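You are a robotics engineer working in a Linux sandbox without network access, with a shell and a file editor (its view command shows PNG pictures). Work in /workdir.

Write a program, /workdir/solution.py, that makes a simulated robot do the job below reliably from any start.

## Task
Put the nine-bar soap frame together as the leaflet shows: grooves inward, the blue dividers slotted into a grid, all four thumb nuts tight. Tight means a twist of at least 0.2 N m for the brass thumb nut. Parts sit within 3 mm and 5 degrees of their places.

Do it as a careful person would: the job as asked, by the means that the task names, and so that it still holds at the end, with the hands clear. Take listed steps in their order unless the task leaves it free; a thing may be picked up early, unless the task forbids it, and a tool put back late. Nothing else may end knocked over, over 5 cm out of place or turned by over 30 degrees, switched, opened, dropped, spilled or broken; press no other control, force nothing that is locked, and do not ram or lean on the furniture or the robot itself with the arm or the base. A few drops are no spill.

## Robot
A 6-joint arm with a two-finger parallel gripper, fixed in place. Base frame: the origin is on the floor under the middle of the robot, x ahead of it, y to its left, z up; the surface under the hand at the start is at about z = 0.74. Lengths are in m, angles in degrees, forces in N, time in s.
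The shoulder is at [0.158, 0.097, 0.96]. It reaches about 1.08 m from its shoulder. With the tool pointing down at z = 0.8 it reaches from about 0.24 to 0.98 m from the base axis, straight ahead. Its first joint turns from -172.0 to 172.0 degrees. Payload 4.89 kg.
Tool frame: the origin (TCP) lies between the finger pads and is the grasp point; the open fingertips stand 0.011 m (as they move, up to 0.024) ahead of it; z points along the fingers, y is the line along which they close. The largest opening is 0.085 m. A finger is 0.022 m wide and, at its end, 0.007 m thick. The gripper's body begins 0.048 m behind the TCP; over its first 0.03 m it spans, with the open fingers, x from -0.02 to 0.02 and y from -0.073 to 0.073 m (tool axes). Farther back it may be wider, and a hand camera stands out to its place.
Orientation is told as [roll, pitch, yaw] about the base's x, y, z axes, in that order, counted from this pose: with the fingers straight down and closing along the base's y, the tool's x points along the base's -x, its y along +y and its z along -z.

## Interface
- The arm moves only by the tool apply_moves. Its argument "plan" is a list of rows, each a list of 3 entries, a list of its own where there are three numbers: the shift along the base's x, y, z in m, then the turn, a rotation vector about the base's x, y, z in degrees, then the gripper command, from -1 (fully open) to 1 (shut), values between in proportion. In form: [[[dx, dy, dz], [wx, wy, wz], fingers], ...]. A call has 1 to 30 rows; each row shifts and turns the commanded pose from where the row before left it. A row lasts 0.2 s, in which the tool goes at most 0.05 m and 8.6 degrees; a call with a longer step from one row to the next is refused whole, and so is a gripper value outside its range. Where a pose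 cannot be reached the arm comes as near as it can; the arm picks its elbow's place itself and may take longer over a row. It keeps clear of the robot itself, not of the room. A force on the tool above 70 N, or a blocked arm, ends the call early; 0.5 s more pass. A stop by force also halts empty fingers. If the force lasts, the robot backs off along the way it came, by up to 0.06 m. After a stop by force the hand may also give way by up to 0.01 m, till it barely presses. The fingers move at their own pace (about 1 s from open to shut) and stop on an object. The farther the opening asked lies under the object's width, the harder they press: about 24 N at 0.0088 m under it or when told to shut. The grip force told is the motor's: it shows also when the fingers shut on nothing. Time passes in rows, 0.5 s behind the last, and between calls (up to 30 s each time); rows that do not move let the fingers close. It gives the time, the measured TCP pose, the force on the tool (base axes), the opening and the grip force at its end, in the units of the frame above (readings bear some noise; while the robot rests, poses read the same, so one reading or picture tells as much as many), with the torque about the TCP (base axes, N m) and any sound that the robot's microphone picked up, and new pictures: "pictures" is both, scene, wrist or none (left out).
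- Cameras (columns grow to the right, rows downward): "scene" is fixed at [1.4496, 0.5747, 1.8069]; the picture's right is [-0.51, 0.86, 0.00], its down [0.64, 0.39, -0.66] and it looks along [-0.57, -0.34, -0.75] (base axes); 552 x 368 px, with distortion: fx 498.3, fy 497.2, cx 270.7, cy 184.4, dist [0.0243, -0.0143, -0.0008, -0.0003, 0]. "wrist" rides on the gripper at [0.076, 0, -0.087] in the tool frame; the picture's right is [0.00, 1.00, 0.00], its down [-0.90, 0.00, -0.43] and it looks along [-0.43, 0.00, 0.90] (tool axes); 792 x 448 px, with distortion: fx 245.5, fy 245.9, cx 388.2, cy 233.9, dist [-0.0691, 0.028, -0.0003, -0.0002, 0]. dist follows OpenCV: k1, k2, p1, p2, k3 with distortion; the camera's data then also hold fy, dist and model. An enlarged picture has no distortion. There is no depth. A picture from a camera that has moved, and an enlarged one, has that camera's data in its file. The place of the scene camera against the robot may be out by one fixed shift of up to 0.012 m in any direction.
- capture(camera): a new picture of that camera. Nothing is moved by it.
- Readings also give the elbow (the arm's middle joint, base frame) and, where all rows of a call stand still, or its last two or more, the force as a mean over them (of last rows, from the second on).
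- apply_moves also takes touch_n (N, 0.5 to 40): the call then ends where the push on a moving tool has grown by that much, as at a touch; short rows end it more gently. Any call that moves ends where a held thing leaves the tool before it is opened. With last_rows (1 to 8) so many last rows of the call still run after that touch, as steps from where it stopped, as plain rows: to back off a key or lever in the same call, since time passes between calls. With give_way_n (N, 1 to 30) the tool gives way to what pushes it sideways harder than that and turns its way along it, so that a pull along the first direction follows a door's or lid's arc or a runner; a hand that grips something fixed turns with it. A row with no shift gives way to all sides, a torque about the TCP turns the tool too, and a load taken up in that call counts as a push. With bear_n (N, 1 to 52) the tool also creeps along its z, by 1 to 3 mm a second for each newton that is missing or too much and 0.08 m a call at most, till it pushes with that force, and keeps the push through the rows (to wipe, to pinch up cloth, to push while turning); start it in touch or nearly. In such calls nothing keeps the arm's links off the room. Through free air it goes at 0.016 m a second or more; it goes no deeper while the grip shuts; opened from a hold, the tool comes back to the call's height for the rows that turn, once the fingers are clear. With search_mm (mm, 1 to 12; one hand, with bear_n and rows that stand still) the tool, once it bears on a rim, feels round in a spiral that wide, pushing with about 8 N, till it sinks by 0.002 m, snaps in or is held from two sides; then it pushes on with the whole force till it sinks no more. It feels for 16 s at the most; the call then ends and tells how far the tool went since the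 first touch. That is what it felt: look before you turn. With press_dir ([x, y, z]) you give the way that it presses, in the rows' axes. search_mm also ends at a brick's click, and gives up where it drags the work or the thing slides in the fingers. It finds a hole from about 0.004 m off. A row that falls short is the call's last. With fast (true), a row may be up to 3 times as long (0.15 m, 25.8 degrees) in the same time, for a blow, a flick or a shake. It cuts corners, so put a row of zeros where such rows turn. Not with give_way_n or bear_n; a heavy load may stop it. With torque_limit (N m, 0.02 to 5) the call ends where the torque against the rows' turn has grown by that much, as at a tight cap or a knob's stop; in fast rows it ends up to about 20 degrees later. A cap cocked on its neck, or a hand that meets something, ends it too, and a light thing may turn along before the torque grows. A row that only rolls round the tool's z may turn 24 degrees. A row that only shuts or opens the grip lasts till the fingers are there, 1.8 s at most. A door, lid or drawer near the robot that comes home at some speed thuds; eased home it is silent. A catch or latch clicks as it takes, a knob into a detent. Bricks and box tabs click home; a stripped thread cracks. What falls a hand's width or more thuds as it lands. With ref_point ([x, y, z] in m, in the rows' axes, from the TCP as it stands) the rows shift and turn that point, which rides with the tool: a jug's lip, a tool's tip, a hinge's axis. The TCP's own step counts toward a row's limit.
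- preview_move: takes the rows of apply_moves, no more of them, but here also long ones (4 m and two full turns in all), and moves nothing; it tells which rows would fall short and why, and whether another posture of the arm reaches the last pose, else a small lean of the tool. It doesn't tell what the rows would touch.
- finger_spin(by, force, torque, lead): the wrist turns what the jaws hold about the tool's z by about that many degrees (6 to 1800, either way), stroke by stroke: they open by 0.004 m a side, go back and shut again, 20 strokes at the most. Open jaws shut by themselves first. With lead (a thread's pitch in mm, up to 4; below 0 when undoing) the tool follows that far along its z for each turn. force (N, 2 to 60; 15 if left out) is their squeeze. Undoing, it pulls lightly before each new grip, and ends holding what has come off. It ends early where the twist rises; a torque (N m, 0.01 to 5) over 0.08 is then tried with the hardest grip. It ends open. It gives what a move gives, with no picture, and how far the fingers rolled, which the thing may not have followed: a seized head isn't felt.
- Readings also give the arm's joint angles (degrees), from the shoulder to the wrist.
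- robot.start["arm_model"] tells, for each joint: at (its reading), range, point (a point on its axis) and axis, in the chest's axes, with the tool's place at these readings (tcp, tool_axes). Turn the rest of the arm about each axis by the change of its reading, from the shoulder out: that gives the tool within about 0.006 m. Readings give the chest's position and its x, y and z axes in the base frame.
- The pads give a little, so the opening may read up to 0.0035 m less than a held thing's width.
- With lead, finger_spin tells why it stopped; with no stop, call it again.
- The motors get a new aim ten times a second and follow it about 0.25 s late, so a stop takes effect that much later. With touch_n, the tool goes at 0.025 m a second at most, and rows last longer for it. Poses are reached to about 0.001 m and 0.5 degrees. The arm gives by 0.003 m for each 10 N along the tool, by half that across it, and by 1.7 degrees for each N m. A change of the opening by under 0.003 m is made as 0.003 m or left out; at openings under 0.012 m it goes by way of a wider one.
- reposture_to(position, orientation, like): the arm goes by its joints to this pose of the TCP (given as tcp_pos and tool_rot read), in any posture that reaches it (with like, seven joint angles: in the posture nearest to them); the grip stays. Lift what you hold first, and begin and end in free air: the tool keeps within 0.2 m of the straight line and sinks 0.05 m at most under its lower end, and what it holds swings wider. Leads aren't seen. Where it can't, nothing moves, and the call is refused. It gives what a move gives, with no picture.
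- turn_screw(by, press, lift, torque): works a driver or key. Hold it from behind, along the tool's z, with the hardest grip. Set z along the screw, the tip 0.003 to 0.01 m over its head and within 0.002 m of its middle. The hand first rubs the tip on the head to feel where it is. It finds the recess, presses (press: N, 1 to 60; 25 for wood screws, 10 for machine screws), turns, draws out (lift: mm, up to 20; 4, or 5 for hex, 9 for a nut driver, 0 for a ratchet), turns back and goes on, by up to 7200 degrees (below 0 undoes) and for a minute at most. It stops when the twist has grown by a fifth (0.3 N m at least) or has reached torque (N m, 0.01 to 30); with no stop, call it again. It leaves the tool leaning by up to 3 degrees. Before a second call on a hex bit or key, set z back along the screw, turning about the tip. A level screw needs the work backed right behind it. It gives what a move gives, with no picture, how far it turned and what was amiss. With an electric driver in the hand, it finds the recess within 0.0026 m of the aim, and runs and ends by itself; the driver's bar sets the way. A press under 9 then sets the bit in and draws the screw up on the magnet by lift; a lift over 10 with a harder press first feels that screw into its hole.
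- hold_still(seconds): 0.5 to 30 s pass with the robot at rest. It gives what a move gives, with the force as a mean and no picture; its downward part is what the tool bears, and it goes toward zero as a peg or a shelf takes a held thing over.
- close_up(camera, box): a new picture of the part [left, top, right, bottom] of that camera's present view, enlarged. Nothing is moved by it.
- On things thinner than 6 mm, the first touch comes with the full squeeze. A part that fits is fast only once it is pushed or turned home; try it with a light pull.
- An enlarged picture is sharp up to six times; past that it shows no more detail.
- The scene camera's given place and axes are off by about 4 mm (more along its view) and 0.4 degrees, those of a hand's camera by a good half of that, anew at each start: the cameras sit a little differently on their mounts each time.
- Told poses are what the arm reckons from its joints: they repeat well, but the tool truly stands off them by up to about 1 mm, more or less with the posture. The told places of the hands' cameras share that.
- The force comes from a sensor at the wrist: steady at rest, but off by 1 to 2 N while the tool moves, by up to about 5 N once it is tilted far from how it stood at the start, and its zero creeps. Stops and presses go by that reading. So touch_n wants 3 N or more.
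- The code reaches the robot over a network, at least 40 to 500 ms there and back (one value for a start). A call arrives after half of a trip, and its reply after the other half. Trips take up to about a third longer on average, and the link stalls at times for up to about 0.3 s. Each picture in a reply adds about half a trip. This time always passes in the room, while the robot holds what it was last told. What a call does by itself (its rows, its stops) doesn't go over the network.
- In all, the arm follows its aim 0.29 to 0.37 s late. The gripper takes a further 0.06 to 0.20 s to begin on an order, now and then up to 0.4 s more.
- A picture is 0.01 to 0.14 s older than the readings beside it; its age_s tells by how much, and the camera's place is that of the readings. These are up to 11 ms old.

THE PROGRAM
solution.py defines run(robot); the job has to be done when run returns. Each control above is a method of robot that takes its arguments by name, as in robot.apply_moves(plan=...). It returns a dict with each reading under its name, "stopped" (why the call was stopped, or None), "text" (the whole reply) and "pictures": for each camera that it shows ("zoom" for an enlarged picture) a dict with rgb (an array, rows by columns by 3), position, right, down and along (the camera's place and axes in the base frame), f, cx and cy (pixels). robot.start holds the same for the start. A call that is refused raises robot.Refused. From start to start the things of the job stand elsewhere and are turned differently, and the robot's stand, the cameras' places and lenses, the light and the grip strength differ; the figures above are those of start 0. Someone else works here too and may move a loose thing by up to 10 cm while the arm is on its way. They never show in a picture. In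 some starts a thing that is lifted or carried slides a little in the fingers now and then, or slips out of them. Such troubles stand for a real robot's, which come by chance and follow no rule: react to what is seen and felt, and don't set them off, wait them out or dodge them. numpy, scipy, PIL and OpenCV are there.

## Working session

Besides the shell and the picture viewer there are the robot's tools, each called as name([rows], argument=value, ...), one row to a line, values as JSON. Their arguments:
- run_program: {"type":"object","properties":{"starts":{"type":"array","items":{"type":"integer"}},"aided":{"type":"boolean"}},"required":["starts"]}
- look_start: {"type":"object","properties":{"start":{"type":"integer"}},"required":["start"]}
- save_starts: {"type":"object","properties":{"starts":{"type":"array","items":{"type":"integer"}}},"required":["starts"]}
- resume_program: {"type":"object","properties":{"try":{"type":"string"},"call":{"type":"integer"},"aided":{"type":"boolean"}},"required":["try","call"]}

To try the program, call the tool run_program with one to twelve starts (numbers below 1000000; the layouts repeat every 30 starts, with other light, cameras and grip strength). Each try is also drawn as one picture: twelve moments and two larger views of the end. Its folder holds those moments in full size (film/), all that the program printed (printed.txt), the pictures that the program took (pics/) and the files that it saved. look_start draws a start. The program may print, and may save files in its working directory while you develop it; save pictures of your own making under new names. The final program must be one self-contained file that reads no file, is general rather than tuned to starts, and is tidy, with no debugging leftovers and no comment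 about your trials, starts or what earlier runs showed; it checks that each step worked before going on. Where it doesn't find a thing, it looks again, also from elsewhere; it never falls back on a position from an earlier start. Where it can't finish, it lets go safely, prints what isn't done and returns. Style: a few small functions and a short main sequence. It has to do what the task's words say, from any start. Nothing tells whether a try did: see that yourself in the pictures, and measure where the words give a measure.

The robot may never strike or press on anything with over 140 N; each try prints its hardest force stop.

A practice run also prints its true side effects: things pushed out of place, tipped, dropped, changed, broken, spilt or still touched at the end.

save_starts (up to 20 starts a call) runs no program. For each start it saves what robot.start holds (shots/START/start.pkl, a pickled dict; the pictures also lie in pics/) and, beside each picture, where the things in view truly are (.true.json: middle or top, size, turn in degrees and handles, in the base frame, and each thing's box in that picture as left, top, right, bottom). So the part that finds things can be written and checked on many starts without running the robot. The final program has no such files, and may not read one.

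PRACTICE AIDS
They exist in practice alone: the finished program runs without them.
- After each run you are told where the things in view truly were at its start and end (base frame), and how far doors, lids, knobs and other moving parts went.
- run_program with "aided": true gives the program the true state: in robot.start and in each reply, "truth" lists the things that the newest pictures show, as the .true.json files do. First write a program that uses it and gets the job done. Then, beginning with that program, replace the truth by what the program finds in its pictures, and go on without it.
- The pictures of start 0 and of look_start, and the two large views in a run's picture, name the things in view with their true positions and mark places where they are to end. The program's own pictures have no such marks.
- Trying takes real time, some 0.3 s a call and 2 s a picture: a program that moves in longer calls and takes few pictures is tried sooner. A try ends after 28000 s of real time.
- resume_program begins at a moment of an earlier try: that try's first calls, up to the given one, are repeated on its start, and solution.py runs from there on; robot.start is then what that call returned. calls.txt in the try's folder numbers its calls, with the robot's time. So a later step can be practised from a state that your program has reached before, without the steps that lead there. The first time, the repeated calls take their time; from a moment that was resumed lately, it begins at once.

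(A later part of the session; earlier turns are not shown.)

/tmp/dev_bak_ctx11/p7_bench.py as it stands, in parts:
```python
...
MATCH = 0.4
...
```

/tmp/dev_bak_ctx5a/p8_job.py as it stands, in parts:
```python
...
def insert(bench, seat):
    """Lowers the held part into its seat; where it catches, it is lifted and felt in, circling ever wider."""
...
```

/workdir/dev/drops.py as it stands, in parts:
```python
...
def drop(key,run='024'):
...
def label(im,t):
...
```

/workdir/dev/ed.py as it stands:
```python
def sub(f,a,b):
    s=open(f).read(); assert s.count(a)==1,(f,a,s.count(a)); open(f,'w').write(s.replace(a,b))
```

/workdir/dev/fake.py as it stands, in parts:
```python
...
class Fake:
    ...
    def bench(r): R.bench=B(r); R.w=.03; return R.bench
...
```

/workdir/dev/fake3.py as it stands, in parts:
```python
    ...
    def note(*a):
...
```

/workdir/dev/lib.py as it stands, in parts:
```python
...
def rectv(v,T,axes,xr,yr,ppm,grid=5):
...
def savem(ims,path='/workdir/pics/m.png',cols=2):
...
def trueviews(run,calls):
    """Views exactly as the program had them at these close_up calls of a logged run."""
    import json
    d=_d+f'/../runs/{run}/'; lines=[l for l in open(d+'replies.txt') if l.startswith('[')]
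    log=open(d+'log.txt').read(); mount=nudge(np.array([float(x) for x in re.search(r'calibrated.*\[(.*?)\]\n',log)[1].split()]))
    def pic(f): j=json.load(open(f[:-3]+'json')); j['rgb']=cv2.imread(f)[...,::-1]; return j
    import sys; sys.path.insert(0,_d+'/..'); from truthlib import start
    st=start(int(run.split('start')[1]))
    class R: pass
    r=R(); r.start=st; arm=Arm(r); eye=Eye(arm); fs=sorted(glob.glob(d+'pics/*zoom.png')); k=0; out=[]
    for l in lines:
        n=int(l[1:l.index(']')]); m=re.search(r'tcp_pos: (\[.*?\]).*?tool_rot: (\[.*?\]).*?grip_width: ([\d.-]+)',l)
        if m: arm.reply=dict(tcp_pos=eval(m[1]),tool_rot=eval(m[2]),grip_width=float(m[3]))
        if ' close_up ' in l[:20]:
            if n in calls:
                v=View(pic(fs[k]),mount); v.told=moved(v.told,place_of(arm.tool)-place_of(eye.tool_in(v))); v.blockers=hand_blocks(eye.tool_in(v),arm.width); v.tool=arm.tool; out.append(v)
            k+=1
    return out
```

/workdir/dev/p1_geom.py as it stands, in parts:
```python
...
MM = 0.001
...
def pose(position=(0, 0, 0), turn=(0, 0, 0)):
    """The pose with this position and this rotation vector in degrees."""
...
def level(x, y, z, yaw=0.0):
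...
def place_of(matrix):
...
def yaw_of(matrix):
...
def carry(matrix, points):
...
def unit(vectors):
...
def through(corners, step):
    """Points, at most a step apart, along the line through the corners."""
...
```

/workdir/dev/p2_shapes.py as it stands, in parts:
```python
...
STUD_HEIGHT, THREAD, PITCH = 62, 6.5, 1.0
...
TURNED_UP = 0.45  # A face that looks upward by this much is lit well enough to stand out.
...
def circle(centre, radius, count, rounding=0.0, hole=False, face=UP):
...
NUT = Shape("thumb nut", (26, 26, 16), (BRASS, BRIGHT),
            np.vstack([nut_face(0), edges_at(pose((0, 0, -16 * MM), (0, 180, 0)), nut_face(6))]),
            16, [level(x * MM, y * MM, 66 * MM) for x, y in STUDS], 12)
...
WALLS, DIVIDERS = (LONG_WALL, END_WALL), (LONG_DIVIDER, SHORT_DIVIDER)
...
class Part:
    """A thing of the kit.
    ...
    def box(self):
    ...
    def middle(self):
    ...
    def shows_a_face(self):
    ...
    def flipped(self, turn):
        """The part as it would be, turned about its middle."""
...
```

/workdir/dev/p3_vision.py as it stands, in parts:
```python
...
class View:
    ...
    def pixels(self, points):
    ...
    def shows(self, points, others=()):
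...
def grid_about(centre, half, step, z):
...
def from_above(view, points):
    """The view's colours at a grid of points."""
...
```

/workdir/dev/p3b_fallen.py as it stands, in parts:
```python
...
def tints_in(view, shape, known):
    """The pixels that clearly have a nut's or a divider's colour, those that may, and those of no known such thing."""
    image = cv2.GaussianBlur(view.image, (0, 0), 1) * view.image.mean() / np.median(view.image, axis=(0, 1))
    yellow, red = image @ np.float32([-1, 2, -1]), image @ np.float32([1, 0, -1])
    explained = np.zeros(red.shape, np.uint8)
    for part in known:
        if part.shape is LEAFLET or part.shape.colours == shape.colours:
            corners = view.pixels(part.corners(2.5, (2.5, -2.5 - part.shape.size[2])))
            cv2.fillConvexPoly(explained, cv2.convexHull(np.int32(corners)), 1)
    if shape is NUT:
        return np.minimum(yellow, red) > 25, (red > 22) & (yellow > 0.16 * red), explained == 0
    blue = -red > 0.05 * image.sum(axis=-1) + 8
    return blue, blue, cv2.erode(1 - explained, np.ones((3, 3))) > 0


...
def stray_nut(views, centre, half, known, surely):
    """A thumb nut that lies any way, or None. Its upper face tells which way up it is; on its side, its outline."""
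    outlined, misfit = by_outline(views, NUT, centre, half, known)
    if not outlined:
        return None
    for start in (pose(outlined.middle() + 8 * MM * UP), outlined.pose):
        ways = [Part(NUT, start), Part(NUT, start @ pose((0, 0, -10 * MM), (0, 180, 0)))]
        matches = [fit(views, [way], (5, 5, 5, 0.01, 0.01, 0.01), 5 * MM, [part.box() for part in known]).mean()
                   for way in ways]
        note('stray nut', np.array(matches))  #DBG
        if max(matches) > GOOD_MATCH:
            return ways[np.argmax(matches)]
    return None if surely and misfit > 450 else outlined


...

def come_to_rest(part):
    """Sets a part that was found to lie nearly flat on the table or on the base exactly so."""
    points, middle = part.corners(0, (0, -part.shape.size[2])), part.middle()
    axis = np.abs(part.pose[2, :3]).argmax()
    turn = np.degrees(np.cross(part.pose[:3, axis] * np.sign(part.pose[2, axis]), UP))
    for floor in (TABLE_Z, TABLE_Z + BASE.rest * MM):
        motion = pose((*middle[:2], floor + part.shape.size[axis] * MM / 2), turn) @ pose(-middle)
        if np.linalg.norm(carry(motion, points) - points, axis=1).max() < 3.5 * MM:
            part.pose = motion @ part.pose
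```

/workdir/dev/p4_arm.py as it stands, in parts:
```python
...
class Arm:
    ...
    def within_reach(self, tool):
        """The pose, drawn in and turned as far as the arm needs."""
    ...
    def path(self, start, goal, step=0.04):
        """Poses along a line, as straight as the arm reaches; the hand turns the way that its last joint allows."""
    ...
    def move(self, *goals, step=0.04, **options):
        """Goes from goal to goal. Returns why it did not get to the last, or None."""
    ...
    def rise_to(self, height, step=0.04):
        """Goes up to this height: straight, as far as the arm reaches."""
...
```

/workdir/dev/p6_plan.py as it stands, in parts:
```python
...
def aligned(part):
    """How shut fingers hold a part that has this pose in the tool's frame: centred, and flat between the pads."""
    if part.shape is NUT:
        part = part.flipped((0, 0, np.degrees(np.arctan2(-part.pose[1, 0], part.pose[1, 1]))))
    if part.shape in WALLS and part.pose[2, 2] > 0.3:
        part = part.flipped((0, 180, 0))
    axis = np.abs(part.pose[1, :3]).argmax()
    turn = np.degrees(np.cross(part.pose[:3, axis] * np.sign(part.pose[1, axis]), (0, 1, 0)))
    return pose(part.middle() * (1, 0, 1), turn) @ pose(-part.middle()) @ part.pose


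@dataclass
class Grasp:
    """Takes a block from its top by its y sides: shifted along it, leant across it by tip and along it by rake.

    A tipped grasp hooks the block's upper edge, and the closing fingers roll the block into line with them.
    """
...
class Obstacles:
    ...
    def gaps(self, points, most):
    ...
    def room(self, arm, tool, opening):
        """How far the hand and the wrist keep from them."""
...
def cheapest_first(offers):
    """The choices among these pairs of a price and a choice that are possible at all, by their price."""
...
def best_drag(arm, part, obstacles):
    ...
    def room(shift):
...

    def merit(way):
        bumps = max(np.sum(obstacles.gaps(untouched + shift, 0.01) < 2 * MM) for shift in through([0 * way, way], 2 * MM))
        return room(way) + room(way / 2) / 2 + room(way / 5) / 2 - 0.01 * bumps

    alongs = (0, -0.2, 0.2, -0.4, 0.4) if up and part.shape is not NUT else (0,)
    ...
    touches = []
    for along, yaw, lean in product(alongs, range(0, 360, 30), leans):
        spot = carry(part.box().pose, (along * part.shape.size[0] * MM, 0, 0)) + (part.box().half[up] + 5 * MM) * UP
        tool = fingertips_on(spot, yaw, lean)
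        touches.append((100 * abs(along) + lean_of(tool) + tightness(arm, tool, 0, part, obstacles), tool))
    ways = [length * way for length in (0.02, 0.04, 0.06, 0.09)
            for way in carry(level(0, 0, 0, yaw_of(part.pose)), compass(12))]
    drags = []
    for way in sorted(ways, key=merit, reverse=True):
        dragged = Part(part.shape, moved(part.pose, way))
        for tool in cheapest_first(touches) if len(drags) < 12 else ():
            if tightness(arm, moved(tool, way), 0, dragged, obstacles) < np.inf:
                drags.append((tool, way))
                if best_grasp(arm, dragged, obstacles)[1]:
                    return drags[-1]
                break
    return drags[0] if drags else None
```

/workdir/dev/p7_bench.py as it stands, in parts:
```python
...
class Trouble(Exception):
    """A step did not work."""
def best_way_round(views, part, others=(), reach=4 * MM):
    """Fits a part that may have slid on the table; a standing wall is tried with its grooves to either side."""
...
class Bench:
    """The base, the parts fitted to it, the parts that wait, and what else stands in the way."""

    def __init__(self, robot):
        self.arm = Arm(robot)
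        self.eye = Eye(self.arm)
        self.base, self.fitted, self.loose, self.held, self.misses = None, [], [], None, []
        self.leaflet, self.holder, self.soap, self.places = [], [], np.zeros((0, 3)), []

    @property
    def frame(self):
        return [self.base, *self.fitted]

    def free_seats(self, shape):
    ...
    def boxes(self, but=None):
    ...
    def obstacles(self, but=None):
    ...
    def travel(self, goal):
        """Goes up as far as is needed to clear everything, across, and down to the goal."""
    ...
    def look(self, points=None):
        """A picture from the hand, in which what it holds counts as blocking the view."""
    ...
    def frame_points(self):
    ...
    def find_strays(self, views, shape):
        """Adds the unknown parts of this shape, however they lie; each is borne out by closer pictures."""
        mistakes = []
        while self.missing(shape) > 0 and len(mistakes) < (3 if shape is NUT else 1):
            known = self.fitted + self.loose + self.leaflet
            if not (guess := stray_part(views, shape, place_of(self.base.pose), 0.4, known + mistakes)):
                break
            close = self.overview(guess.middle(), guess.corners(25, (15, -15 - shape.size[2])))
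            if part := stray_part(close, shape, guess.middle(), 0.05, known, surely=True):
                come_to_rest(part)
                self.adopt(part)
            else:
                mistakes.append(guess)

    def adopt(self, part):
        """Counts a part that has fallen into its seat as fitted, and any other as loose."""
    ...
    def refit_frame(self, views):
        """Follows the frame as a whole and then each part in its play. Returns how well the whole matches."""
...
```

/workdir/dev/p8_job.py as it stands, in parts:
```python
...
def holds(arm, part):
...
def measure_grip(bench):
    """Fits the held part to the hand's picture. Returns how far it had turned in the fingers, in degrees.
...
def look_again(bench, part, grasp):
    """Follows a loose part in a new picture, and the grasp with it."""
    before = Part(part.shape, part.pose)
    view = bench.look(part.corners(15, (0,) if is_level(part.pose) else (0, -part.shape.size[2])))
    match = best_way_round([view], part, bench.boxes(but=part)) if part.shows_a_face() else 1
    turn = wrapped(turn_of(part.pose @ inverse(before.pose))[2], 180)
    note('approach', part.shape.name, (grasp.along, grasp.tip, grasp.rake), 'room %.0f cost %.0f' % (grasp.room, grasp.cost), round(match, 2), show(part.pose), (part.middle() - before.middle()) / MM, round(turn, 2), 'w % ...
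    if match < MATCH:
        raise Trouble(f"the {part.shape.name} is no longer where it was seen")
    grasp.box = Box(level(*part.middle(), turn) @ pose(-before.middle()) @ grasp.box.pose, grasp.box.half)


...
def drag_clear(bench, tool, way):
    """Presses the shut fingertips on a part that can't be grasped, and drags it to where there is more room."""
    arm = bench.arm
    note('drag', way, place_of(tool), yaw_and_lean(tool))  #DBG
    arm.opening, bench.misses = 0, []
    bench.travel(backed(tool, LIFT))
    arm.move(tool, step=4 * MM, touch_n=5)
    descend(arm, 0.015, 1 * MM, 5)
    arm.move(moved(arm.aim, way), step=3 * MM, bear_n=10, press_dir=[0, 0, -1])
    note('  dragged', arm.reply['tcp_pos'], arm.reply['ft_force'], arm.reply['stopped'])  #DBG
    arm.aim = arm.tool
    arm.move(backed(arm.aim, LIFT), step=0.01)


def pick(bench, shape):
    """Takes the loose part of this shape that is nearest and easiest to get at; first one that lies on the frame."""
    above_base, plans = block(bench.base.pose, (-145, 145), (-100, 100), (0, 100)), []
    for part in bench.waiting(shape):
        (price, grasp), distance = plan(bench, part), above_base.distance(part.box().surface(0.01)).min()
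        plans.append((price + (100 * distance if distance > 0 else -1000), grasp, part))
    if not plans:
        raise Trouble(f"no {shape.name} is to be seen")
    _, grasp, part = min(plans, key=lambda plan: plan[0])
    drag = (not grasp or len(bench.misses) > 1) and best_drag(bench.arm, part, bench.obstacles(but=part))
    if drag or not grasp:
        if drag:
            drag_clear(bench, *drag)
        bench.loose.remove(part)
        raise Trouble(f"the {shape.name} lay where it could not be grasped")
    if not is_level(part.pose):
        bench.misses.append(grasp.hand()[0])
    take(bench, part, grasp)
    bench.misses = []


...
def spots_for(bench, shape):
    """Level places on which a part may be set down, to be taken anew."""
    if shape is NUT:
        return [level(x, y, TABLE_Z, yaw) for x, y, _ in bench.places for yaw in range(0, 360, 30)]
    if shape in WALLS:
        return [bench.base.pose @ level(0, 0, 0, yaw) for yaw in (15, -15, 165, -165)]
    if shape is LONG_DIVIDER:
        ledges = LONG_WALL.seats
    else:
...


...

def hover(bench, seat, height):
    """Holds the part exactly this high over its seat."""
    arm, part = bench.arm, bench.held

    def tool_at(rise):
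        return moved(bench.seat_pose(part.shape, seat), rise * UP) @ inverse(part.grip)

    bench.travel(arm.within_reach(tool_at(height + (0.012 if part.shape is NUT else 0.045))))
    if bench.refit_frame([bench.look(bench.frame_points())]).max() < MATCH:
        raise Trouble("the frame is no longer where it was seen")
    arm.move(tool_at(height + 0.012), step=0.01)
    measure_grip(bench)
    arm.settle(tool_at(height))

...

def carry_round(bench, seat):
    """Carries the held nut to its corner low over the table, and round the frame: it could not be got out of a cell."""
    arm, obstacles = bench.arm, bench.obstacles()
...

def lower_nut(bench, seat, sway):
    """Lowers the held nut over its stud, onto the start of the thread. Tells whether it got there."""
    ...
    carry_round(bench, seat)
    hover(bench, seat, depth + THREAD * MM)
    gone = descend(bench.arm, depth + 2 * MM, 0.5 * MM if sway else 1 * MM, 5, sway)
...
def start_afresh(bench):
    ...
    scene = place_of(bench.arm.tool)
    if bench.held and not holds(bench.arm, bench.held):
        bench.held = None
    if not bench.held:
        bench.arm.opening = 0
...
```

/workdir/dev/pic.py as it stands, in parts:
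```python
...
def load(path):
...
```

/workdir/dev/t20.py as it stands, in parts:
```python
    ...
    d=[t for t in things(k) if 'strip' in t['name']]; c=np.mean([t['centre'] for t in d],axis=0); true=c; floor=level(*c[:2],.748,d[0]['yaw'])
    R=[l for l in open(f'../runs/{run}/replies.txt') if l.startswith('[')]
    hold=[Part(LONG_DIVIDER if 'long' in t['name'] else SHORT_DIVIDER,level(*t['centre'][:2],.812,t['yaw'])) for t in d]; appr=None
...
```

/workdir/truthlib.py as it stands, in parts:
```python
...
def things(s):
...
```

View /workdir/pics/m.png

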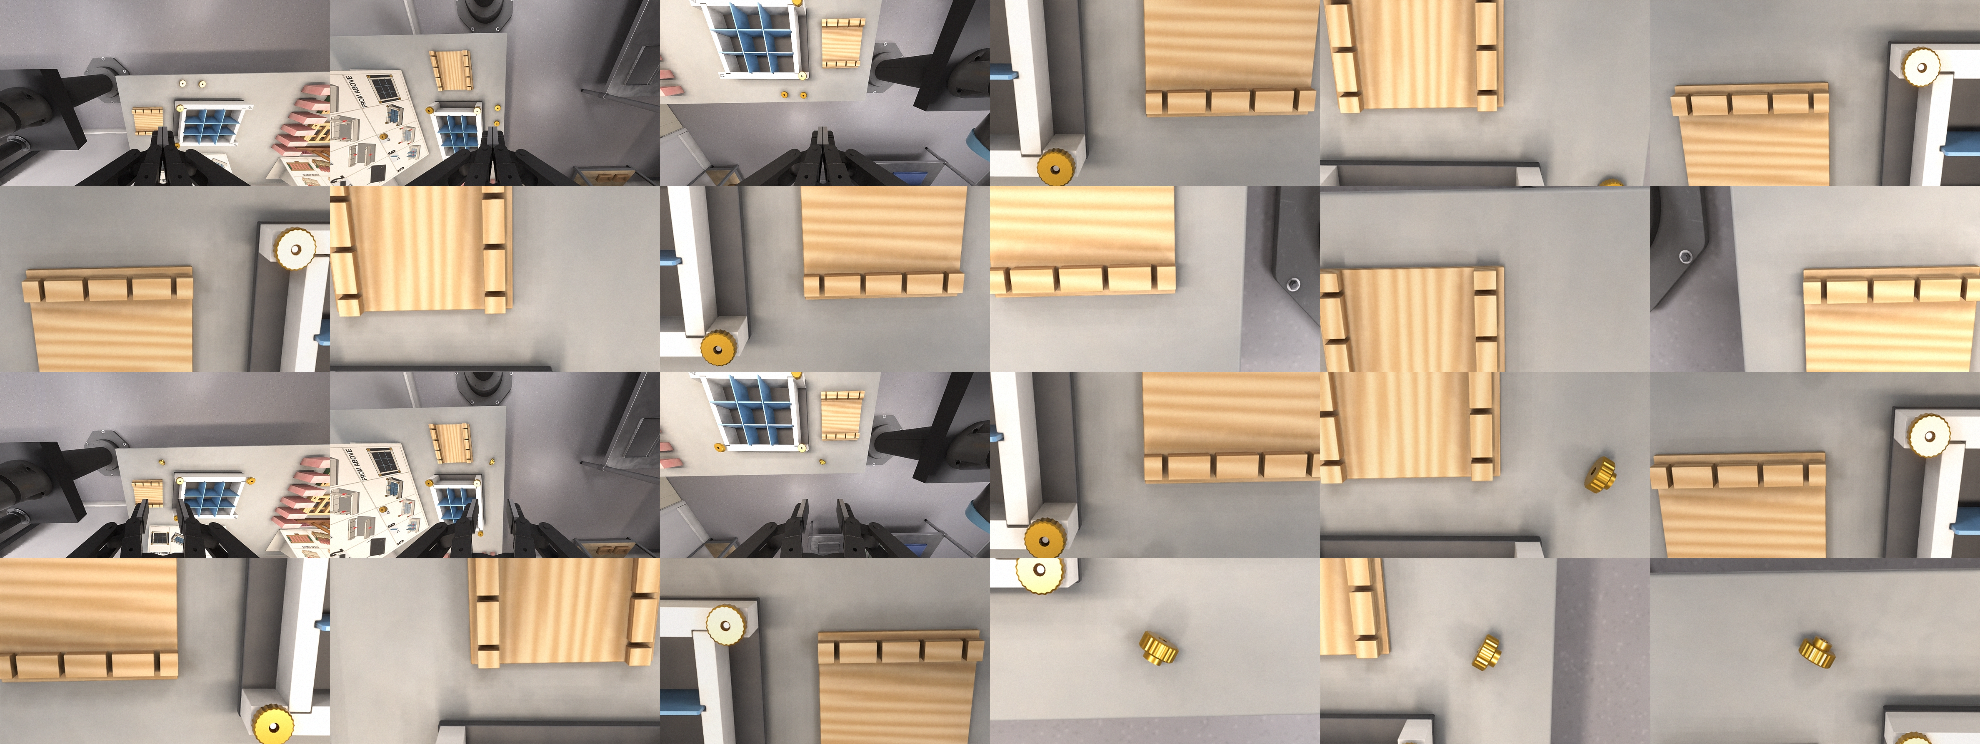

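```bash
cd /workdir/dev; ls ../runs | sed 's/_start.*//' | uniq -c | tr '\n' ' '; cat > t24.py <<'EOF'
from lib import *; import sys; sys.path.insert(0,'..'); from truthlib import *
seen=set()
for d in sorted(glob.glob('../runs/0[23]*_start*'),reverse=True):
    run=os.path.basename(d); k=int(run.split('start')[1])
    if k in seen or not os.path.exists(f'../shots/{k}') or not os.path.exists(d+'/replies.txt'): continue
    try:
        cs=[int(l[1:l.index(']')]) for l in open(d+'/replies.txt') if ' close_up ' in l[:20]][:3]
        views=trueviews(run,cs)
    except Exception as e: continue
    seen.add(k); th=things(k); dv=[t for t in th if 'strip' in t['name']]
    H=level(*np.mean([t['centre'] for t in dv],axis=0)[:2],.764,dv[0]['yaw'])
    wp=np.vstack([carry(H,grid_about((x,0),.006,.003,0).reshape(-1,3)+(0,y,0)) for x in(-.056,.056) for y in np.arange(-.06,.061,.012)])
    npts=np.vstack([circle((0,0,0),r,12)[:,:3]+(*t['centre'][:2],.756) for t in th if 'nut' in t['name'] for r in(7,10)])
    out=[]
    for pts in (wp,npts):
        vals=[]
        for v in views:
            im=cv2.GaussianBlur(v.image,(0,0),1)*v.image.mean()/np.median(v.image,axis=(0,1)); p=np.int32(v.pixels(pts[v.shows(pts)])+.5); vals.append(im[p[:,1],p[:,0]])
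        c=np.vstack(vals); y=c@[-1,2,-1]; r=c@[1,0,-1]; keep=r>10; y,r,c=y[keep],r[keep],c[keep]; s=c.sum(1)
        q=(50,97) if pts is wp else (10,50)
        out.append('y %3.0f %3.0f r %3.0f %3.0f y/s %.3f %.3f y/r %.2f %.2f'%(*np.percentile(y,q),*np.percentile(r,q),*np.percentile(y/s,q),*np.percentile(y/r,q)))
    print(k,'wood',out[0],'| nut',out[1])
EOF
python3 t24.py
```

```text
      1 002       1 004       1 005       1 006       1 007      10 008       1 009       1 010       1 011       1 012       1 013       1 014       1 015       1 016       1 017       1 018       1 019       4 020       1 021       1 022      12 023      12 024      12 025      12 026      12 027       2 028      12 029      12 031 71 wood y   5   8 r  36  50 y/s 0.021 0.032 y/r 0.15 0.25 | nut y  32  51 r  51 114 y/s 0.062 0.135 y/r 0.37 0.45
70 wood y   3   6 r  37  54 y/s 0.014 0.022 y/r 0.10 0.16 | nut y  29  51 r  59  98 y/s 0.091 0.138 y/r 0.30 0.49
69 wood y   5   8 r  37  47 y/s 0.022 0.029 y/r 0.15 0.28 | nut y  36  52 r  74 106 y/s 0.110 0.143 y/r 0.41 0.43
68 wood y   3   7 r  28  45 y/s 0.014 0.029 y/r 0.11 0.21 | nut y  30  42 r  70 105 y/s 0.074 0.128 y/r 0.37 0.41
67 wood y   4   6 r  35  44 y/s 0.018 0.025 y/r 0.12 0.17 | nut y  33  53 r  61  91 y/s 0.112 0.139 y/r 0.37 0.51
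66 wood y   5   9 r  39  53 y/s 0.020 0.030 y/r 0.15 0.23 | nut y  39  57 r  84 119 y/s 0.104 0.143 y/r 0.40 0.44
65 wood y   6  12 r  42  63 y/s 0.021 0.034 y/r 0.15 0.27 | nut y  43  55 r  88 115 y/s 0.126 0.149 y/r 0.41 0.46
64 wood y   5   8 r  30  49 y/s 0.019 0.028 y/r 0.15 0.24 | nut y  41  53 r  80 115 y/s 0.114 0.143 y/r 0.41 0.44
63 wood y   4   7 r  25  43 y/s 0.024 0.031 y/r 0.18 0.32 | nut y  33  46 r  90 116 y/s 0.104 0.133 y/r 0.36 0.39
62 wood y   4   7 r  26  50 y/s 0.020 0.027 y/r 0.15 0.29 | nut y  34  50 r  93 123 y/s 0.091 0.133 y/r 0.35 0.40
61 wood y   6  12 r  41  65 y/s 0.022 0.030 y/r 0.16 0.24 | nut y  50  71 r  77 126 y/s 0.112 0.150 y/r 0.40 0.50
60 wood y   4   9 r  37  58 y/s 0.018 0.027 y/r 0.12 0.18 | nut y  34  57 r  42 112 y/s 0.079 0.137 y/r 0.40 0.46
59 wood y   4   8 r  38  52 y/s 0.016 0.028 y/r 0.12 0.19 | nut y  34  48 r  86 107 y/s 0.105 0.135 y/r 0.37 0.40
57 wood y   5  11 r  43  62 y/s 0.018 0.030 y/r 0.13 0.22 | nut y  38  55 r  52 120 y/s 0.079 0.126 y/r 0.37 0.41
56 wood y   4   7 r  29  40 y/s 0.022 0.034 y/r 0.17 0.37 | nut y  30  41 r  80 102 y/s 0.104 0.137 y/r 0.36 0.40
55 wood y   3   8 r  34  42 y/s 0.015 0.031 y/r 0.10 0.21 | nut y  33  46 r  84 108 y/s 0.101 0.140 y/r 0.39 0.43
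53 wood y   6  11 r  36  57 y/s 0.022 0.033 y/r 0.17 0.26 | nut y  32  43 r  84 105 y/s 0.100 0.137 y/r 0.37 0.41
52 wood y   4   8 r  27  49 y/s 0.016 0.029 y/r 0.13 0.27 | nut y  33  50 r  63 110 y/s 0.097 0.137 y/r 0.36 0.42
50 wood y   4   8 r  34  43 y/s 0.018 0.029 y/r 0.12 0.21 | nut y  34  46 r  81 108 y/s 0.101 0.141 y/r 0.39 0.43
48 wood y   5  10 r  41  56 y/s 0.018 0.028 y/r 0.13 0.27 | nut y  35  48 r  89 112 y/s 0.104 0.138 y/r 0.36 0.43
45 wood y   4   9 r  34  52 y/s 0.019 0.033 y/r 0.13 0.29 | nut y  29  47 r  76 111 y/s 0.078 0.137 y/r 0.38 0.41
44 wood y   4  10 r  35  63 y/s 0.019 0.030 y/r 0.14 0.25 | nut y  36  53 r  88 120 y/s 0.094 0.142 y/r 0.39 0.43
43 wood y   5  10 r  37  50 y/s 0.020 0.031 y/r 0.15 0.26 | nut y  37  51 r  91 118 y/s 0.105 0.141 y/r 0.40 0.42
6 wood y   4   8 r  34  48 y/s 0.020 0.027 y/r 0.14 0.23 | nut y  37  48 r  87 111 y/s 0.102 0.138 y/r 0.37 0.43
21 wood y   5   9 r  43  55 y/s 0.017 0.030 y/r 0.12 0.18 | nut y  19  42 r  83 111 y/s 0.068 0.128 y/r 0.19 0.38
7 wood y   5   7 r  36  45 y/s 0.019 0.026 y/r 0.13 0.19 | nut y  31  49 r  15  93 y/s 0.065 0.135 y/r 0.42 0.50
5 wood y   5  10 r  34  55 y/s 0.021 0.032 y/r 0.17 0.30 | nut y  35  48 r  88 113 y/s 0.111 0.141 y/r 0.39 0.43
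4 wood y   4   8 r  31  55 y/s 0.020 0.029 y/r 0.14 0.27 | nut y  36  48 r  92 118 y/s 0.116 0.136 y/r 0.37 0.39
28 wood y   5   7 r  37  55 y/s 0.019 0.028 y/r 0.13 0.20 | nut y  31  50 r  75 117 y/s 0.089 0.135 y/r 0.33 0.41
20 wood y   4   7 r  36  47 y/s 0.017 0.029 y/r 0.12 0.18 | nut y  25  42 r  73 102 y/s 0.077 0.131 y/r 0.34 0.39
19 wood y   7   9 r  39  53 y/s 0.022 0.031 y/r 0.17 0.34 | nut y  35  60 r 103 131 y/s 0.092 0.137 y/r 0.29 0.44
14 wood y   6   8 r  31  49 y/s 0.025 0.035 y/r 0.18 0.25 | nut y  26  48 r  63 113 y/s 0.066 0.139 y/r 0.38 0.43
13 wood y   4   8 r  41  53 y/s 0.017 0.026 y/r 0.11 0.19 | nut y  36  48 r  98 120 y/s 0.099 0.132 y/r 0.35 0.39
12 wood y   6  10 r  33  59 y/s 0.022 0.032 y/r 0.17 0.41 | nut y  39  53 r  73 123 y/s 0.103 0.134 y/r 0.38 0.40
0 wood y   5  10 r  37  56 y/s 0.018 0.034 y/r 0.13 0.27 | nut y  44  60 r  53 124 y/s 0.088 0.137 y/r 0.41 0.46
3 wood y   3   5 r  24  37 y/s 0.018 0.026 y/r 0.13 0.19 | nut y  26  38 r  74  97 y/s 0.090 0.134 y/r 0.36 0.39
25 wood y   5   7 r  34  44 y/s 0.020 0.029 y/r 0.15 0.24 | nut y  38  48 r  92 112 y/s 0.113 0.143 y/r 0.41 0.44
2 wood y   5   8 r  27  48 y/s 0.023 0.033 y/r 0.18 0.29 | nut y  37  49 r  93 116 y/s 0.109 0.141 y/r 0.38 0.43
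18 wood y   4   8 r  35  47 y/s 0.017 0.032 y/r 0.14 0.20 | nut y  13  39 r  40 100 y/s 0.034 0.121 y/r 0.32 0.41
17 wood y   5   7 r  34  50 y/s 0.020 0.030 y/r 0.14 0.22 | nut y  22  37 r  62  97 y/s 0.067 0.130 y/r 0.32 0.39
16 wood y   5   9 r  42  58 y/s 0.017 0.027 y/r 0.13 0.24 | nut y  40  58 r  41 116 y/s 0.078 0.139 y/r 0.38 0.52
11 wood y   5   7 r  32  50 y/s 0.020 0.029 y/r 0.14 0.28 | nut y  34  50 r  56 102 y/s 0.095 0.137 y/r 0.37 0.44
10 wood y   4   7 r  36  49 y/s 0.015 0.025 y/r 0.11 0.16 | nut y  30  54 r  80 108 y/s 0.088 0.130 y/r 0.30 0.44
1 wood y   3   7 r  27  45 y/s 0.017 0.027 y/r 0.13 0.24 | nut y  31  47 r  69 109 y/s 0.088 0.133 y/r 0.34 0.40
9 wood y   5   9 r  36  57 y/s 0.018 0.027 y/r 0.14 0.20 | nut y  41  58 r  34 120 y/s 0.096 0.139 y/r 0.40 0.46
8 wood y   4   8 r  27  49 y/s 0.019 0.029 y/r 0.14 0.21 | nut y  34  48 r  73 106 y/s 0.103 0.138 y/r 0.39 0.43
27 wood y   4   8 r  39  50 y/s 0.016 0.030 y/r 0.11 0.22 | nut y  40  49 r  52 110 y/s 0.096 0.134 y/r 0.39 0.41
```

```bash
cd /workdir/dev; cat > t22.py <<'EOF'
from lib import *
ims=[]
for run,cs in (('031_start65',[373,375,377,381,403,405,407,450,452,454,458,506]),):
    for v in trueviews(run,cs):
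        im=cv2.GaussianBlur(v.image,(0,0),1)*v.image.mean()/np.median(v.image,axis=(0,1)); y=im@np.float32([-1,2,-1]); r=im@np.float32([1,0,-1]); s=im.sum(-1)
        o=v.image.astype(np.uint8).copy(); o[np.minimum(y,r)>25]=(255,0,0); o[np.minimum(y,r)>np.maximum(25,.06*s)]=(0,0,255); o[np.minimum(y,r)>np.maximum(25,.08*s)]=(0,200,0)
        ims.append(cv2.resize(o,(495,int(495*o.shape[0]/o.shape[1])),interpolation=cv2.INTER_AREA))
savem(ims,'/workdir/pics/m.png',cols=4); print(len(ims))
EOF
python3 t22.py; for f in t15 t16 t17 t18 t19; do echo "--- $f"; head -c 700 $f.py; done
```

```text
12
--- t15
from drops import *
import time, lib, sys
from multiprocessing import Pool
def job(k):
    d=drop(k); shape=d['shape']; t=time.process_time(); out=[]
    lib.note=lambda *a: out.append(' '.join(map(str,a))[:44].split('(')[0].split('[ ')[0] if 'nut' not in a[0] else str(a[1]))
    known=d['frame'][1:]+d['loose']+d['leaflet']
    tr=[t for t in d['truth'].values() if shape.name in t['name']]
    if not d['new'] or len(d['close'])<3: return k+' no close',None
    c=np.array(d['new'][0]['centre'])
    for t_ in tr:
        if np.linalg.norm(t_['centre']-c)>.004 and shape is NUT: known.append(Part(NUT,pose(np.add(t_['centre'],(0,0,.008)))))
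    g=stray_part(d['wide'],shape,d['at'],.4,known); s='w--- t16
# dropped dividers of run 027: every stray search up to the first drag
from lib import *
import sys,time,lib,pickle; sys.path.insert(0,'..'); from truthlib import things
from drops import label,fitin
from multiprocessing import Pool
SH={'long':LONG_DIVIDER,'short':SHORT_DIVIDER}
def nums(s): return [float(x) for x in re.findall(r'-?\d+\.?\d*',s)]
def cases(k):
    run=f'027_start{k}'; L=open(f'../runs/{run}/log.txt').read().split('\n'); out=[]
    hold=[Part(SH[t['name'].split()[0]],level(*t['centre'][:2],.812,t['yaw'])) for t in things(k) if 'strip' in t['name']]
    x=nums([l for l in L if 'calibrated' in l][-1].split('calibrated')[1]); base=level(*np.array(x[1:4])*MM,x[4])
    x=nums([l f--- t17
from t16 import *
import t16
cs=[c for k in (0,5,6,12,13,14,19,21) for c in cases(k)]
ims=[]
for c in map(int,sys.argv[1:]):
    run,n,sh,last,known=cs[c]; shape=SH[sh]; views=trueviews(run,[n-4,n-2,n])
    o=by_outline(views,shape,place_of(views[1].tool),.4,known); boxes=[p.box() for p in known]
    print(run,n,last,o.middle(),turn_of(o.pose))
    for roll in (0,180):
        p=o.flipped((roll,0,0)); s=fit_freely(views,p,boxes); pts=p.box().surface(8*MM)
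        print(roll,s,match_of(views,[p],boxes),contrast(views,shape,p.pose[None],1),p.middle(),p.pose[2,:3],min(b.distance(pts).min() for b in boxes),pts[:,2].min())
        for v in views: ims.append(fitin(overlay(v,[p],boxes,sc=1),530,300--- t18
from lib import *
vs=runviews('029_start54',[0,1,2]); ims=[]
for v in vs:
    for s,p in search([v],BASE,np.array([.76,-.024,.75]),.13,3*MM,most=2):
        print(round(s,2),show(p.pose),end=' '); print(fit([v],[p],(5,5,5,.01,.01,3),5*MM),show(p.pose))
        ims.append(overlay(v,[p],sc=1,reach=1.3*MM))
savem(ims,cols=2)
--- t19
import sys; sys.path.insert(0,'..')
from lib import *; from truthlib import *
from multiprocessing import Pool
def job(k):
    st=start(k); scene=View(st['pictures']['scene']); sh=np.add(st["chest position"],st["arm_model"]["point"][0])
    b=[t for t in things(k) if t['name']=='frame base'][0]
    hits=search([scene],BASE,sh+(.25,0,0),.9,6*MM); hits.sort(key=lambda h:mottle(scene,h[1])-h[0])
    return '%d '%k+' '.join('%s%.2f/%.2f'%('*' if np.linalg.norm(place_of(p.pose)[:2]-b['centre'][:2])<.07 else '',s,mottle(scene,p)) for s,p in hits[:5])
for o in Pool(2).imap(job,[*range(30),43,44,45,48,50,52,53,54,55,56,57,59]): print(o)
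```

View /workdir/pics/m.png

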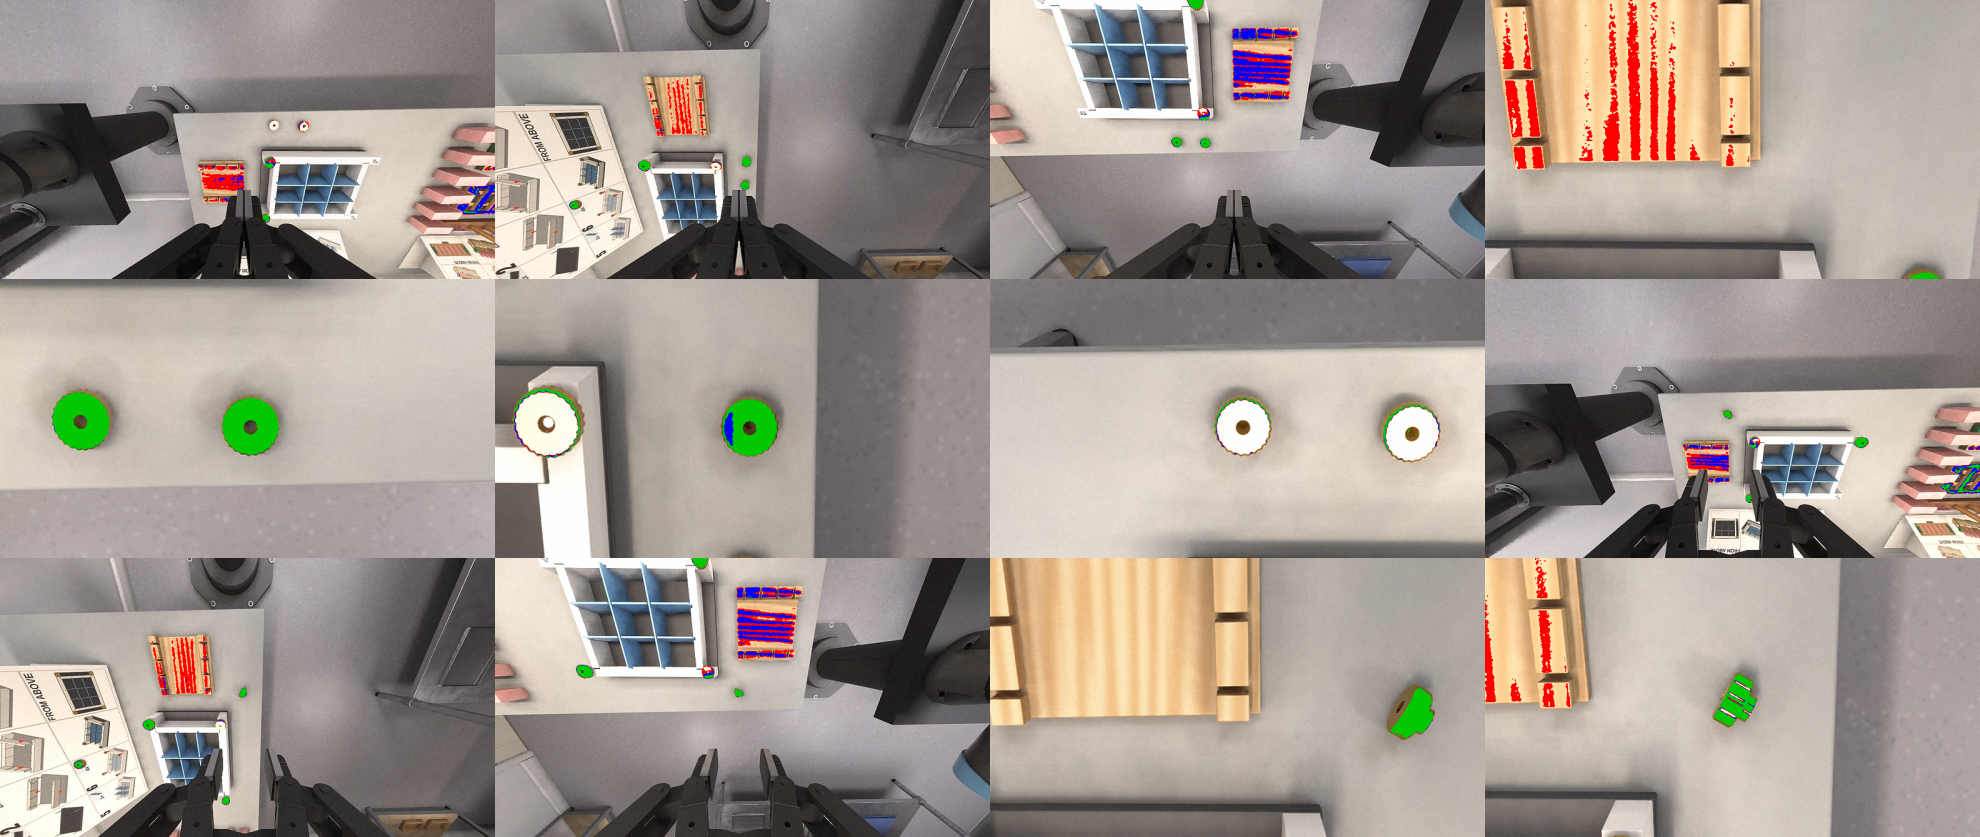

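```bash
cd /workdir/dev; cat > t25.py <<'EOF'
from drops import *
FOUND=pickle.load(open('found024.pkl','rb')); ims=[]
for k in '0:1 0:2 6:0 6:1 6:2 6:3 12:0 16:0 19:1 19:2 19:3 25:0 25:1'.split():
    d=drop(k); P=Part(d['shape'],FOUND[k])
    if P.pose[2,1]<0: P=P.flipped((180,0,0))
    L=P.shape.size[0]/2+10; face=P.pose@pose((0,P.shape.size[1]*MM/2,-.025))
    im=np.vstack([rectv(v,face,((1,0,0),(0,0,1)),(-155,155),(-32,32),1.5,grid=500) for v in d['close']]); ims.append(label(im,k))
    print(k,[(t['name'],t['yaw'],t['tilt']) for t in d['new']],round(yaw_of(P.pose)))
savem(ims,'/workdir/pics/m.png',4)
EOF
python3 t25.py
```

```text
0:1 [('end wall', -71.0, 90)] -71
0:2 [('end wall', 18.0, 90)] -162
6:0 [('long wall', 94.0, 90)] -86
6:1 [('long wall', 87.0, 90)] -93
6:2 [('end wall', -96.0, 90)] -96
6:3 [('end wall', 72.0, 46), ('end wall', -18.0, 46), ('end wall', -108.0, 46)] -96
12:0 [('end wall', -84.0, 89)] -84
16:0 [('end wall', -147.0, 90)] -147
19:1 [('long wall', -122.0, 90)] 58
19:2 [('end wall', 59.0, 90)] -121
19:3 [('end wall', 111.0, 78)] 111
25:0 [('end wall', -176.0, 90)] 4
25:1 [('end wall', -9.0, 90)] 171
```

View /workdir/pics/m.png

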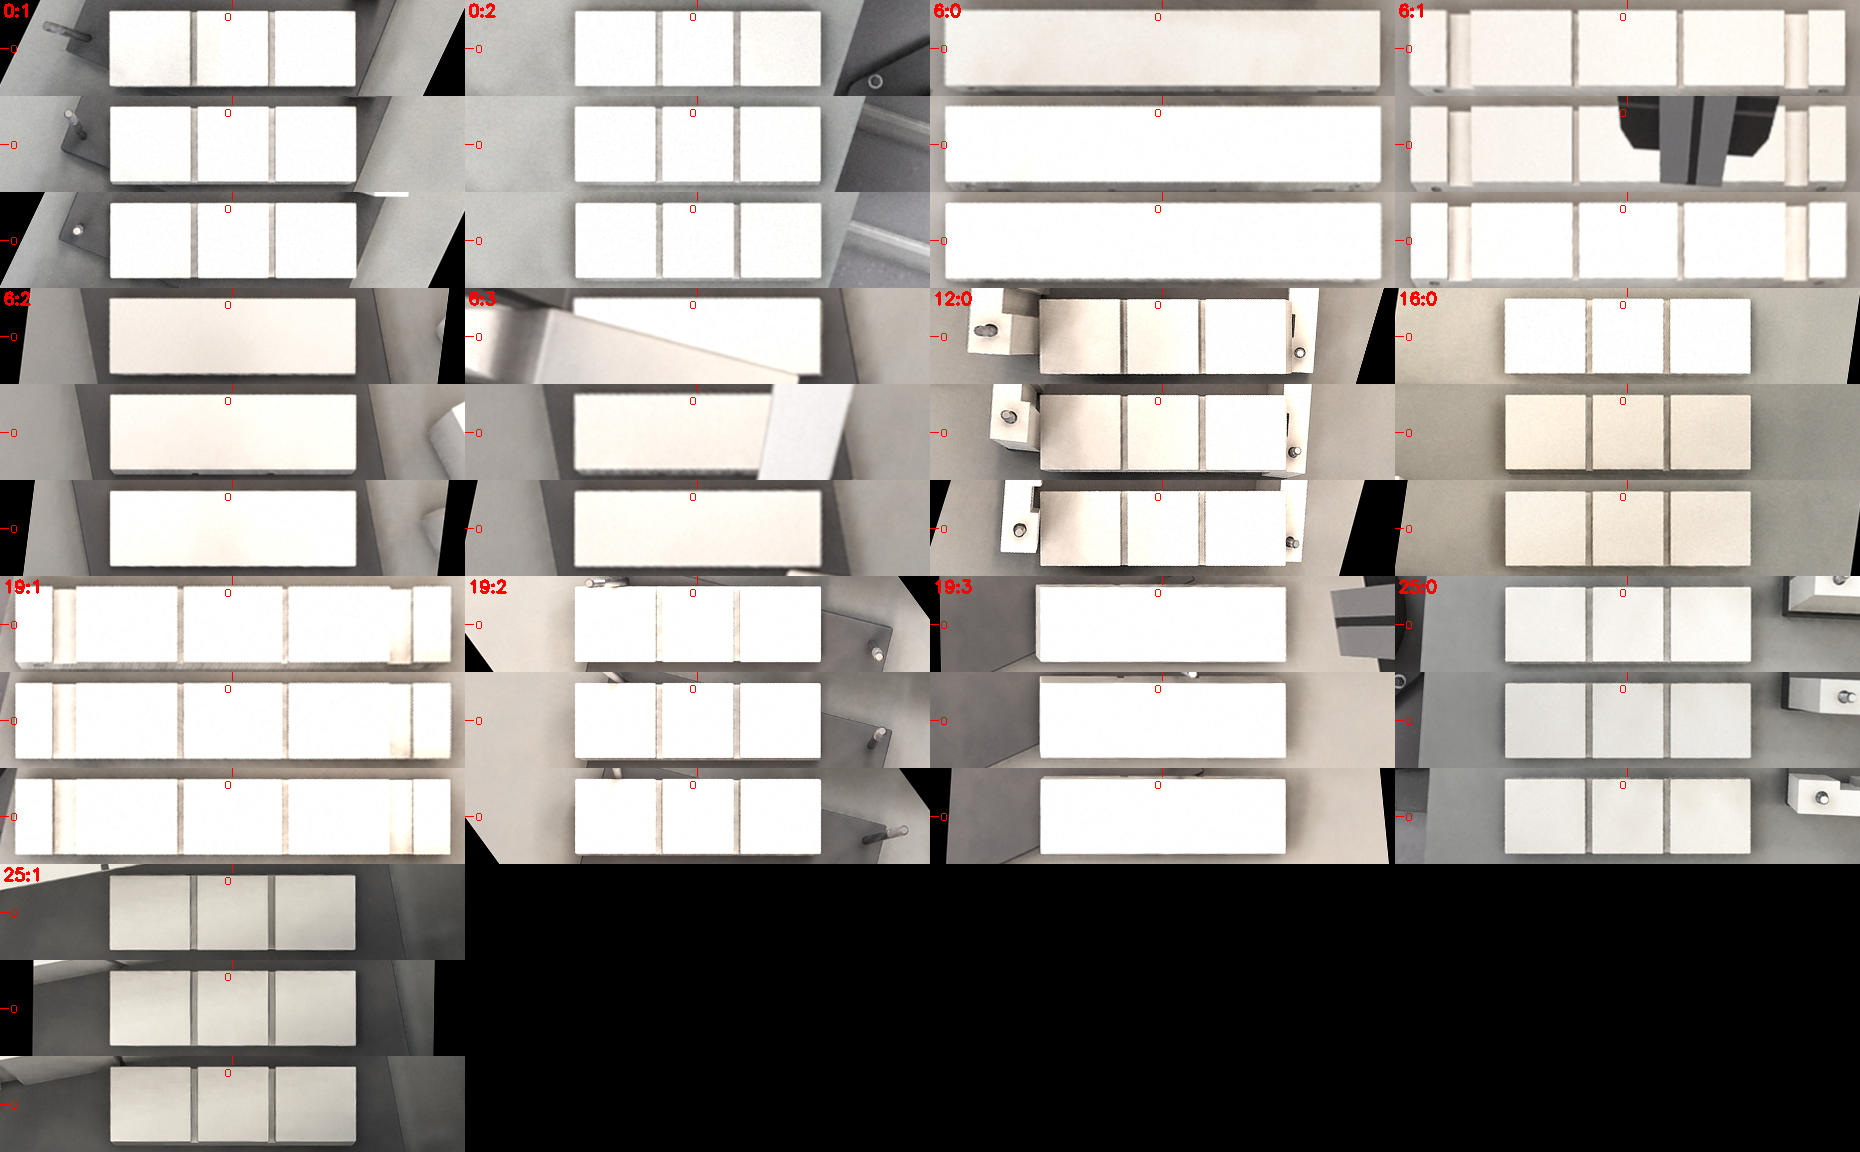

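```bash
cd /workdir/dev; cat > /tmp/e2.py <<'EOF'
from ed import sub
# nuts: tint, which way up
sub('p3b_fallen.py','''    if shape is NUT:
        return np.minimum(yellow, red) > 25, (red > 22) & (yellow > 0.16 * red), explained == 0
    blue = -red > 0.05 * image.sum(axis=-1) + 8
''','''    if shape is NUT:
        brass = np.minimum(yellow, red) > np.maximum(25, 0.085 * light)
        return brass, (red > 22) & (yellow > 0.16 * red), explained == 0
    blue = -red > 0.05 * light + 8
''')
sub('p3b_fallen.py','''    yellow, red = image @ np.float32([-1, 2, -1]), image @ np.float32([1, 0, -1])
''','''    yellow, red, light = (image @ np.float32(weights) for weights in ((-1, 2, -1), (1, 0, -1), (1, 1, 1)))
''')
sub('p3b_fallen.py','return ways[np.argmax(matches)]','return ways[1] if matches[1] > matches[0] + 0.1 else ways[0]')
# walls keep their top
sub('p3b_fallen.py','''def come_to_rest(part):''','''def as_it_fell(views, wall, before):
    """A wall that lies on its side, with the grooves where they are seen, and turned the least from its pose before."""
    wall = wall if wall.pose[2, 1] > 0 else wall.flipped((180, 0, 0))
    face = wall.box().pose @ pose((0, wall.shape.size[1] * MM / 2, 0), (-90, 0, 0))
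    strip = carry(face, grid_about((0, 0), 45 * MM, MM, 0)[30:61])
    shade = np.mean([from_above(view, strip) for view in views], axis=(0, 1, 3))
    note('grooves', np.min(shade / gaussian_filter1d(shade, 5)))  #DBG
    wall = wall if np.min(shade / gaussian_filter1d(shade, 5)) < 0.95 else wall.flipped((180, 0, 0))
    return max(wall, wall.flipped((0, 180, 0)), key=lambda way: np.sum(way.pose[:3, :3] * before[:3, :3]))


def come_to_rest(part):''')
sub('p6_plan.py','''    if part.shape in WALLS and part.pose[2, 2] > 0.3:
        part = part.flipped((0, 180, 0))
''','')
sub('p7_bench.py','''                come_to_rest(part)
                self.adopt(part)
''','''                if shape in WALLS and abs(part.pose[2, 1]) > TURNED_UP:
                    part = as_it_fell(close, part, self.last_pose)
                come_to_rest(part)
                self.adopt(part)
''')
sub('p7_bench.py','''        self.base, self.fitted, self.loose, self.held, self.misses = None, [], [], None, []
''','''        self.base, self.fitted, self.loose, self.held = None, [], [], None
        self.last_pose, self.misses = np.eye(4), []
''')
sub('p7_bench.py','''    """The base, the parts fitted to it, the parts that wait, and what else stands in the way."""
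''','''    """The base, the parts fitted to it, the parts that wait, and what else stands in the way.

    last_pose is that of the part last handled, and misses are the tool's poses in the grasps at it that failed.
    """
''')
sub('p8_job.py','''    drag = (not grasp or''','''    bench.last_pose = part.pose
    drag = (not grasp or''')
sub('p8_job.py','''    if bench.held and not holds(bench.arm, bench.held):
        bench.held = None
''','''    if bench.held and not holds(bench.arm, bench.held):
        bench.last_pose, bench.held = bench.arm.tool @ bench.held.grip, None
''')
# grazing looks
sub('p8_job.py','''    match = best_way_round([view], part, bench.boxes(but=part)) if part.shows_a_face() else 1
''','''    is_seen = part.shows_a_face() and unit(place_of(view.pose) - part.middle())[2] > 0.3
    match = best_way_round([view], part, bench.boxes(but=part)) if is_seen else 1
''')
# drags
sub('p6_plan.py','''    def merit(way):
        bumps = max(np.sum(obstacles.gaps(untouched + shift, 0.01) < 2 * MM) for shift in through([0 * way, way], 2 * MM))
        return room(way) + room(way / 2) / 2 + room(way / 5) / 2 - 0.01 * bumps
''','''    def price(way):
        shifts = through([0 * way, way], 2 * MM)
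        bumps = max(np.sum(obstacles.gaps(untouched + shift, 0.01) < 2 * MM) for shift in shifts)
        is_barred = bumps > 1 + len(upper) / 40
        return np.inf if is_barred else 0.01 * bumps - room(way) - room(way / 2) / 2 - room(way / 5) / 2
''')
sub('p6_plan.py','for way in sorted(ways, key=merit, reverse=True):','for way in cheapest_first((price(way), way) for way in ways):')
sub('p8_job.py','bear_n=10, press_dir=[0, 0, -1])','bear_n=10, press_dir=[0, 0, -1], touch_n=8)')
# the nut's last stretch
sub('p8_job.py','''    bench.travel(arm.within_reach(tool_at(height + (0.012 if part.shape is NUT else 0.045))))
    if bench.refit_frame([bench.look(bench.frame_points())]).max() < MATCH:
        raise Trouble("the frame is no longer where it was seen")
    arm.move(tool_at(height + 0.012), step=0.01)
    measure_grip(bench)
''','''    if part.shape is NUT:
        carry_round(bench, seat)
        measure_grip(bench)
        arm.rise_to(tool_at(height)[2, 3])
        if arm.move(tool_at(height), step=5 * MM, touch_n=5):
            raise Trouble("the thumb nut did not get over its stud")
    else:
        bench.travel(arm.within_reach(tool_at(height + 0.045)))
    if bench.refit_frame([bench.look(bench.frame_points())]).max() < MATCH:
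        raise Trouble("the frame is no longer where it was seen")
    if part.shape is not NUT:
        arm.move(tool_at(height + 0.012), step=0.01)
    measure_grip(bench)
''')
sub('p8_job.py','''    """Holds the part exactly this high over its seat."""''','''    """Holds the part exactly this high over its seat. A nut comes in slowly and low, lest it bounce into a cell."""''')
sub('p8_job.py','''    carry_round(bench, seat)
    hover(bench, seat, depth + THREAD * MM)''','''    hover(bench, seat, depth + THREAD * MM)''')
s=open('p8_job.py').read(); a=s.index('def carry_round'); b=s.index('def lower_nut'); blk=s[a:b]; s=s[:a]+s[b:]; s=s.replace('def hover(',blk+'def hover('); open('p8_job.py','w').write(s)
EOF
PYTHONPATH=. python3 /tmp/e2.py; cat > t25.py <<'EOF'
from drops import *
FOUND=pickle.load(open('found024.pkl','rb'))
for k in '0:1 0:2 6:0 6:1 6:2 6:3 12:0 16:0 19:1 19:2 19:3 25:0 25:1'.split():
    d=drop(k); P=Part(d['shape'],FOUND[k]); print(k,end=' '); W=as_it_fell(d['close'],P,np.eye(4))
EOF
python3 t25.py
```

```text
0:1 grooves 0.7372704
0:2 grooves 0.75830835
6:0 grooves 0.99890906
6:1 grooves 0.7511706
6:2 grooves 0.99811643
6:3 grooves 0.9934893
12:0 grooves 0.61918753
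16:0 grooves 0.6632155
19:1 grooves 0.79727167
19:2 grooves 0.84848934
19:3 grooves 0.999578
25:0 grooves 0.68759066
25:1 grooves 0.68776405
```

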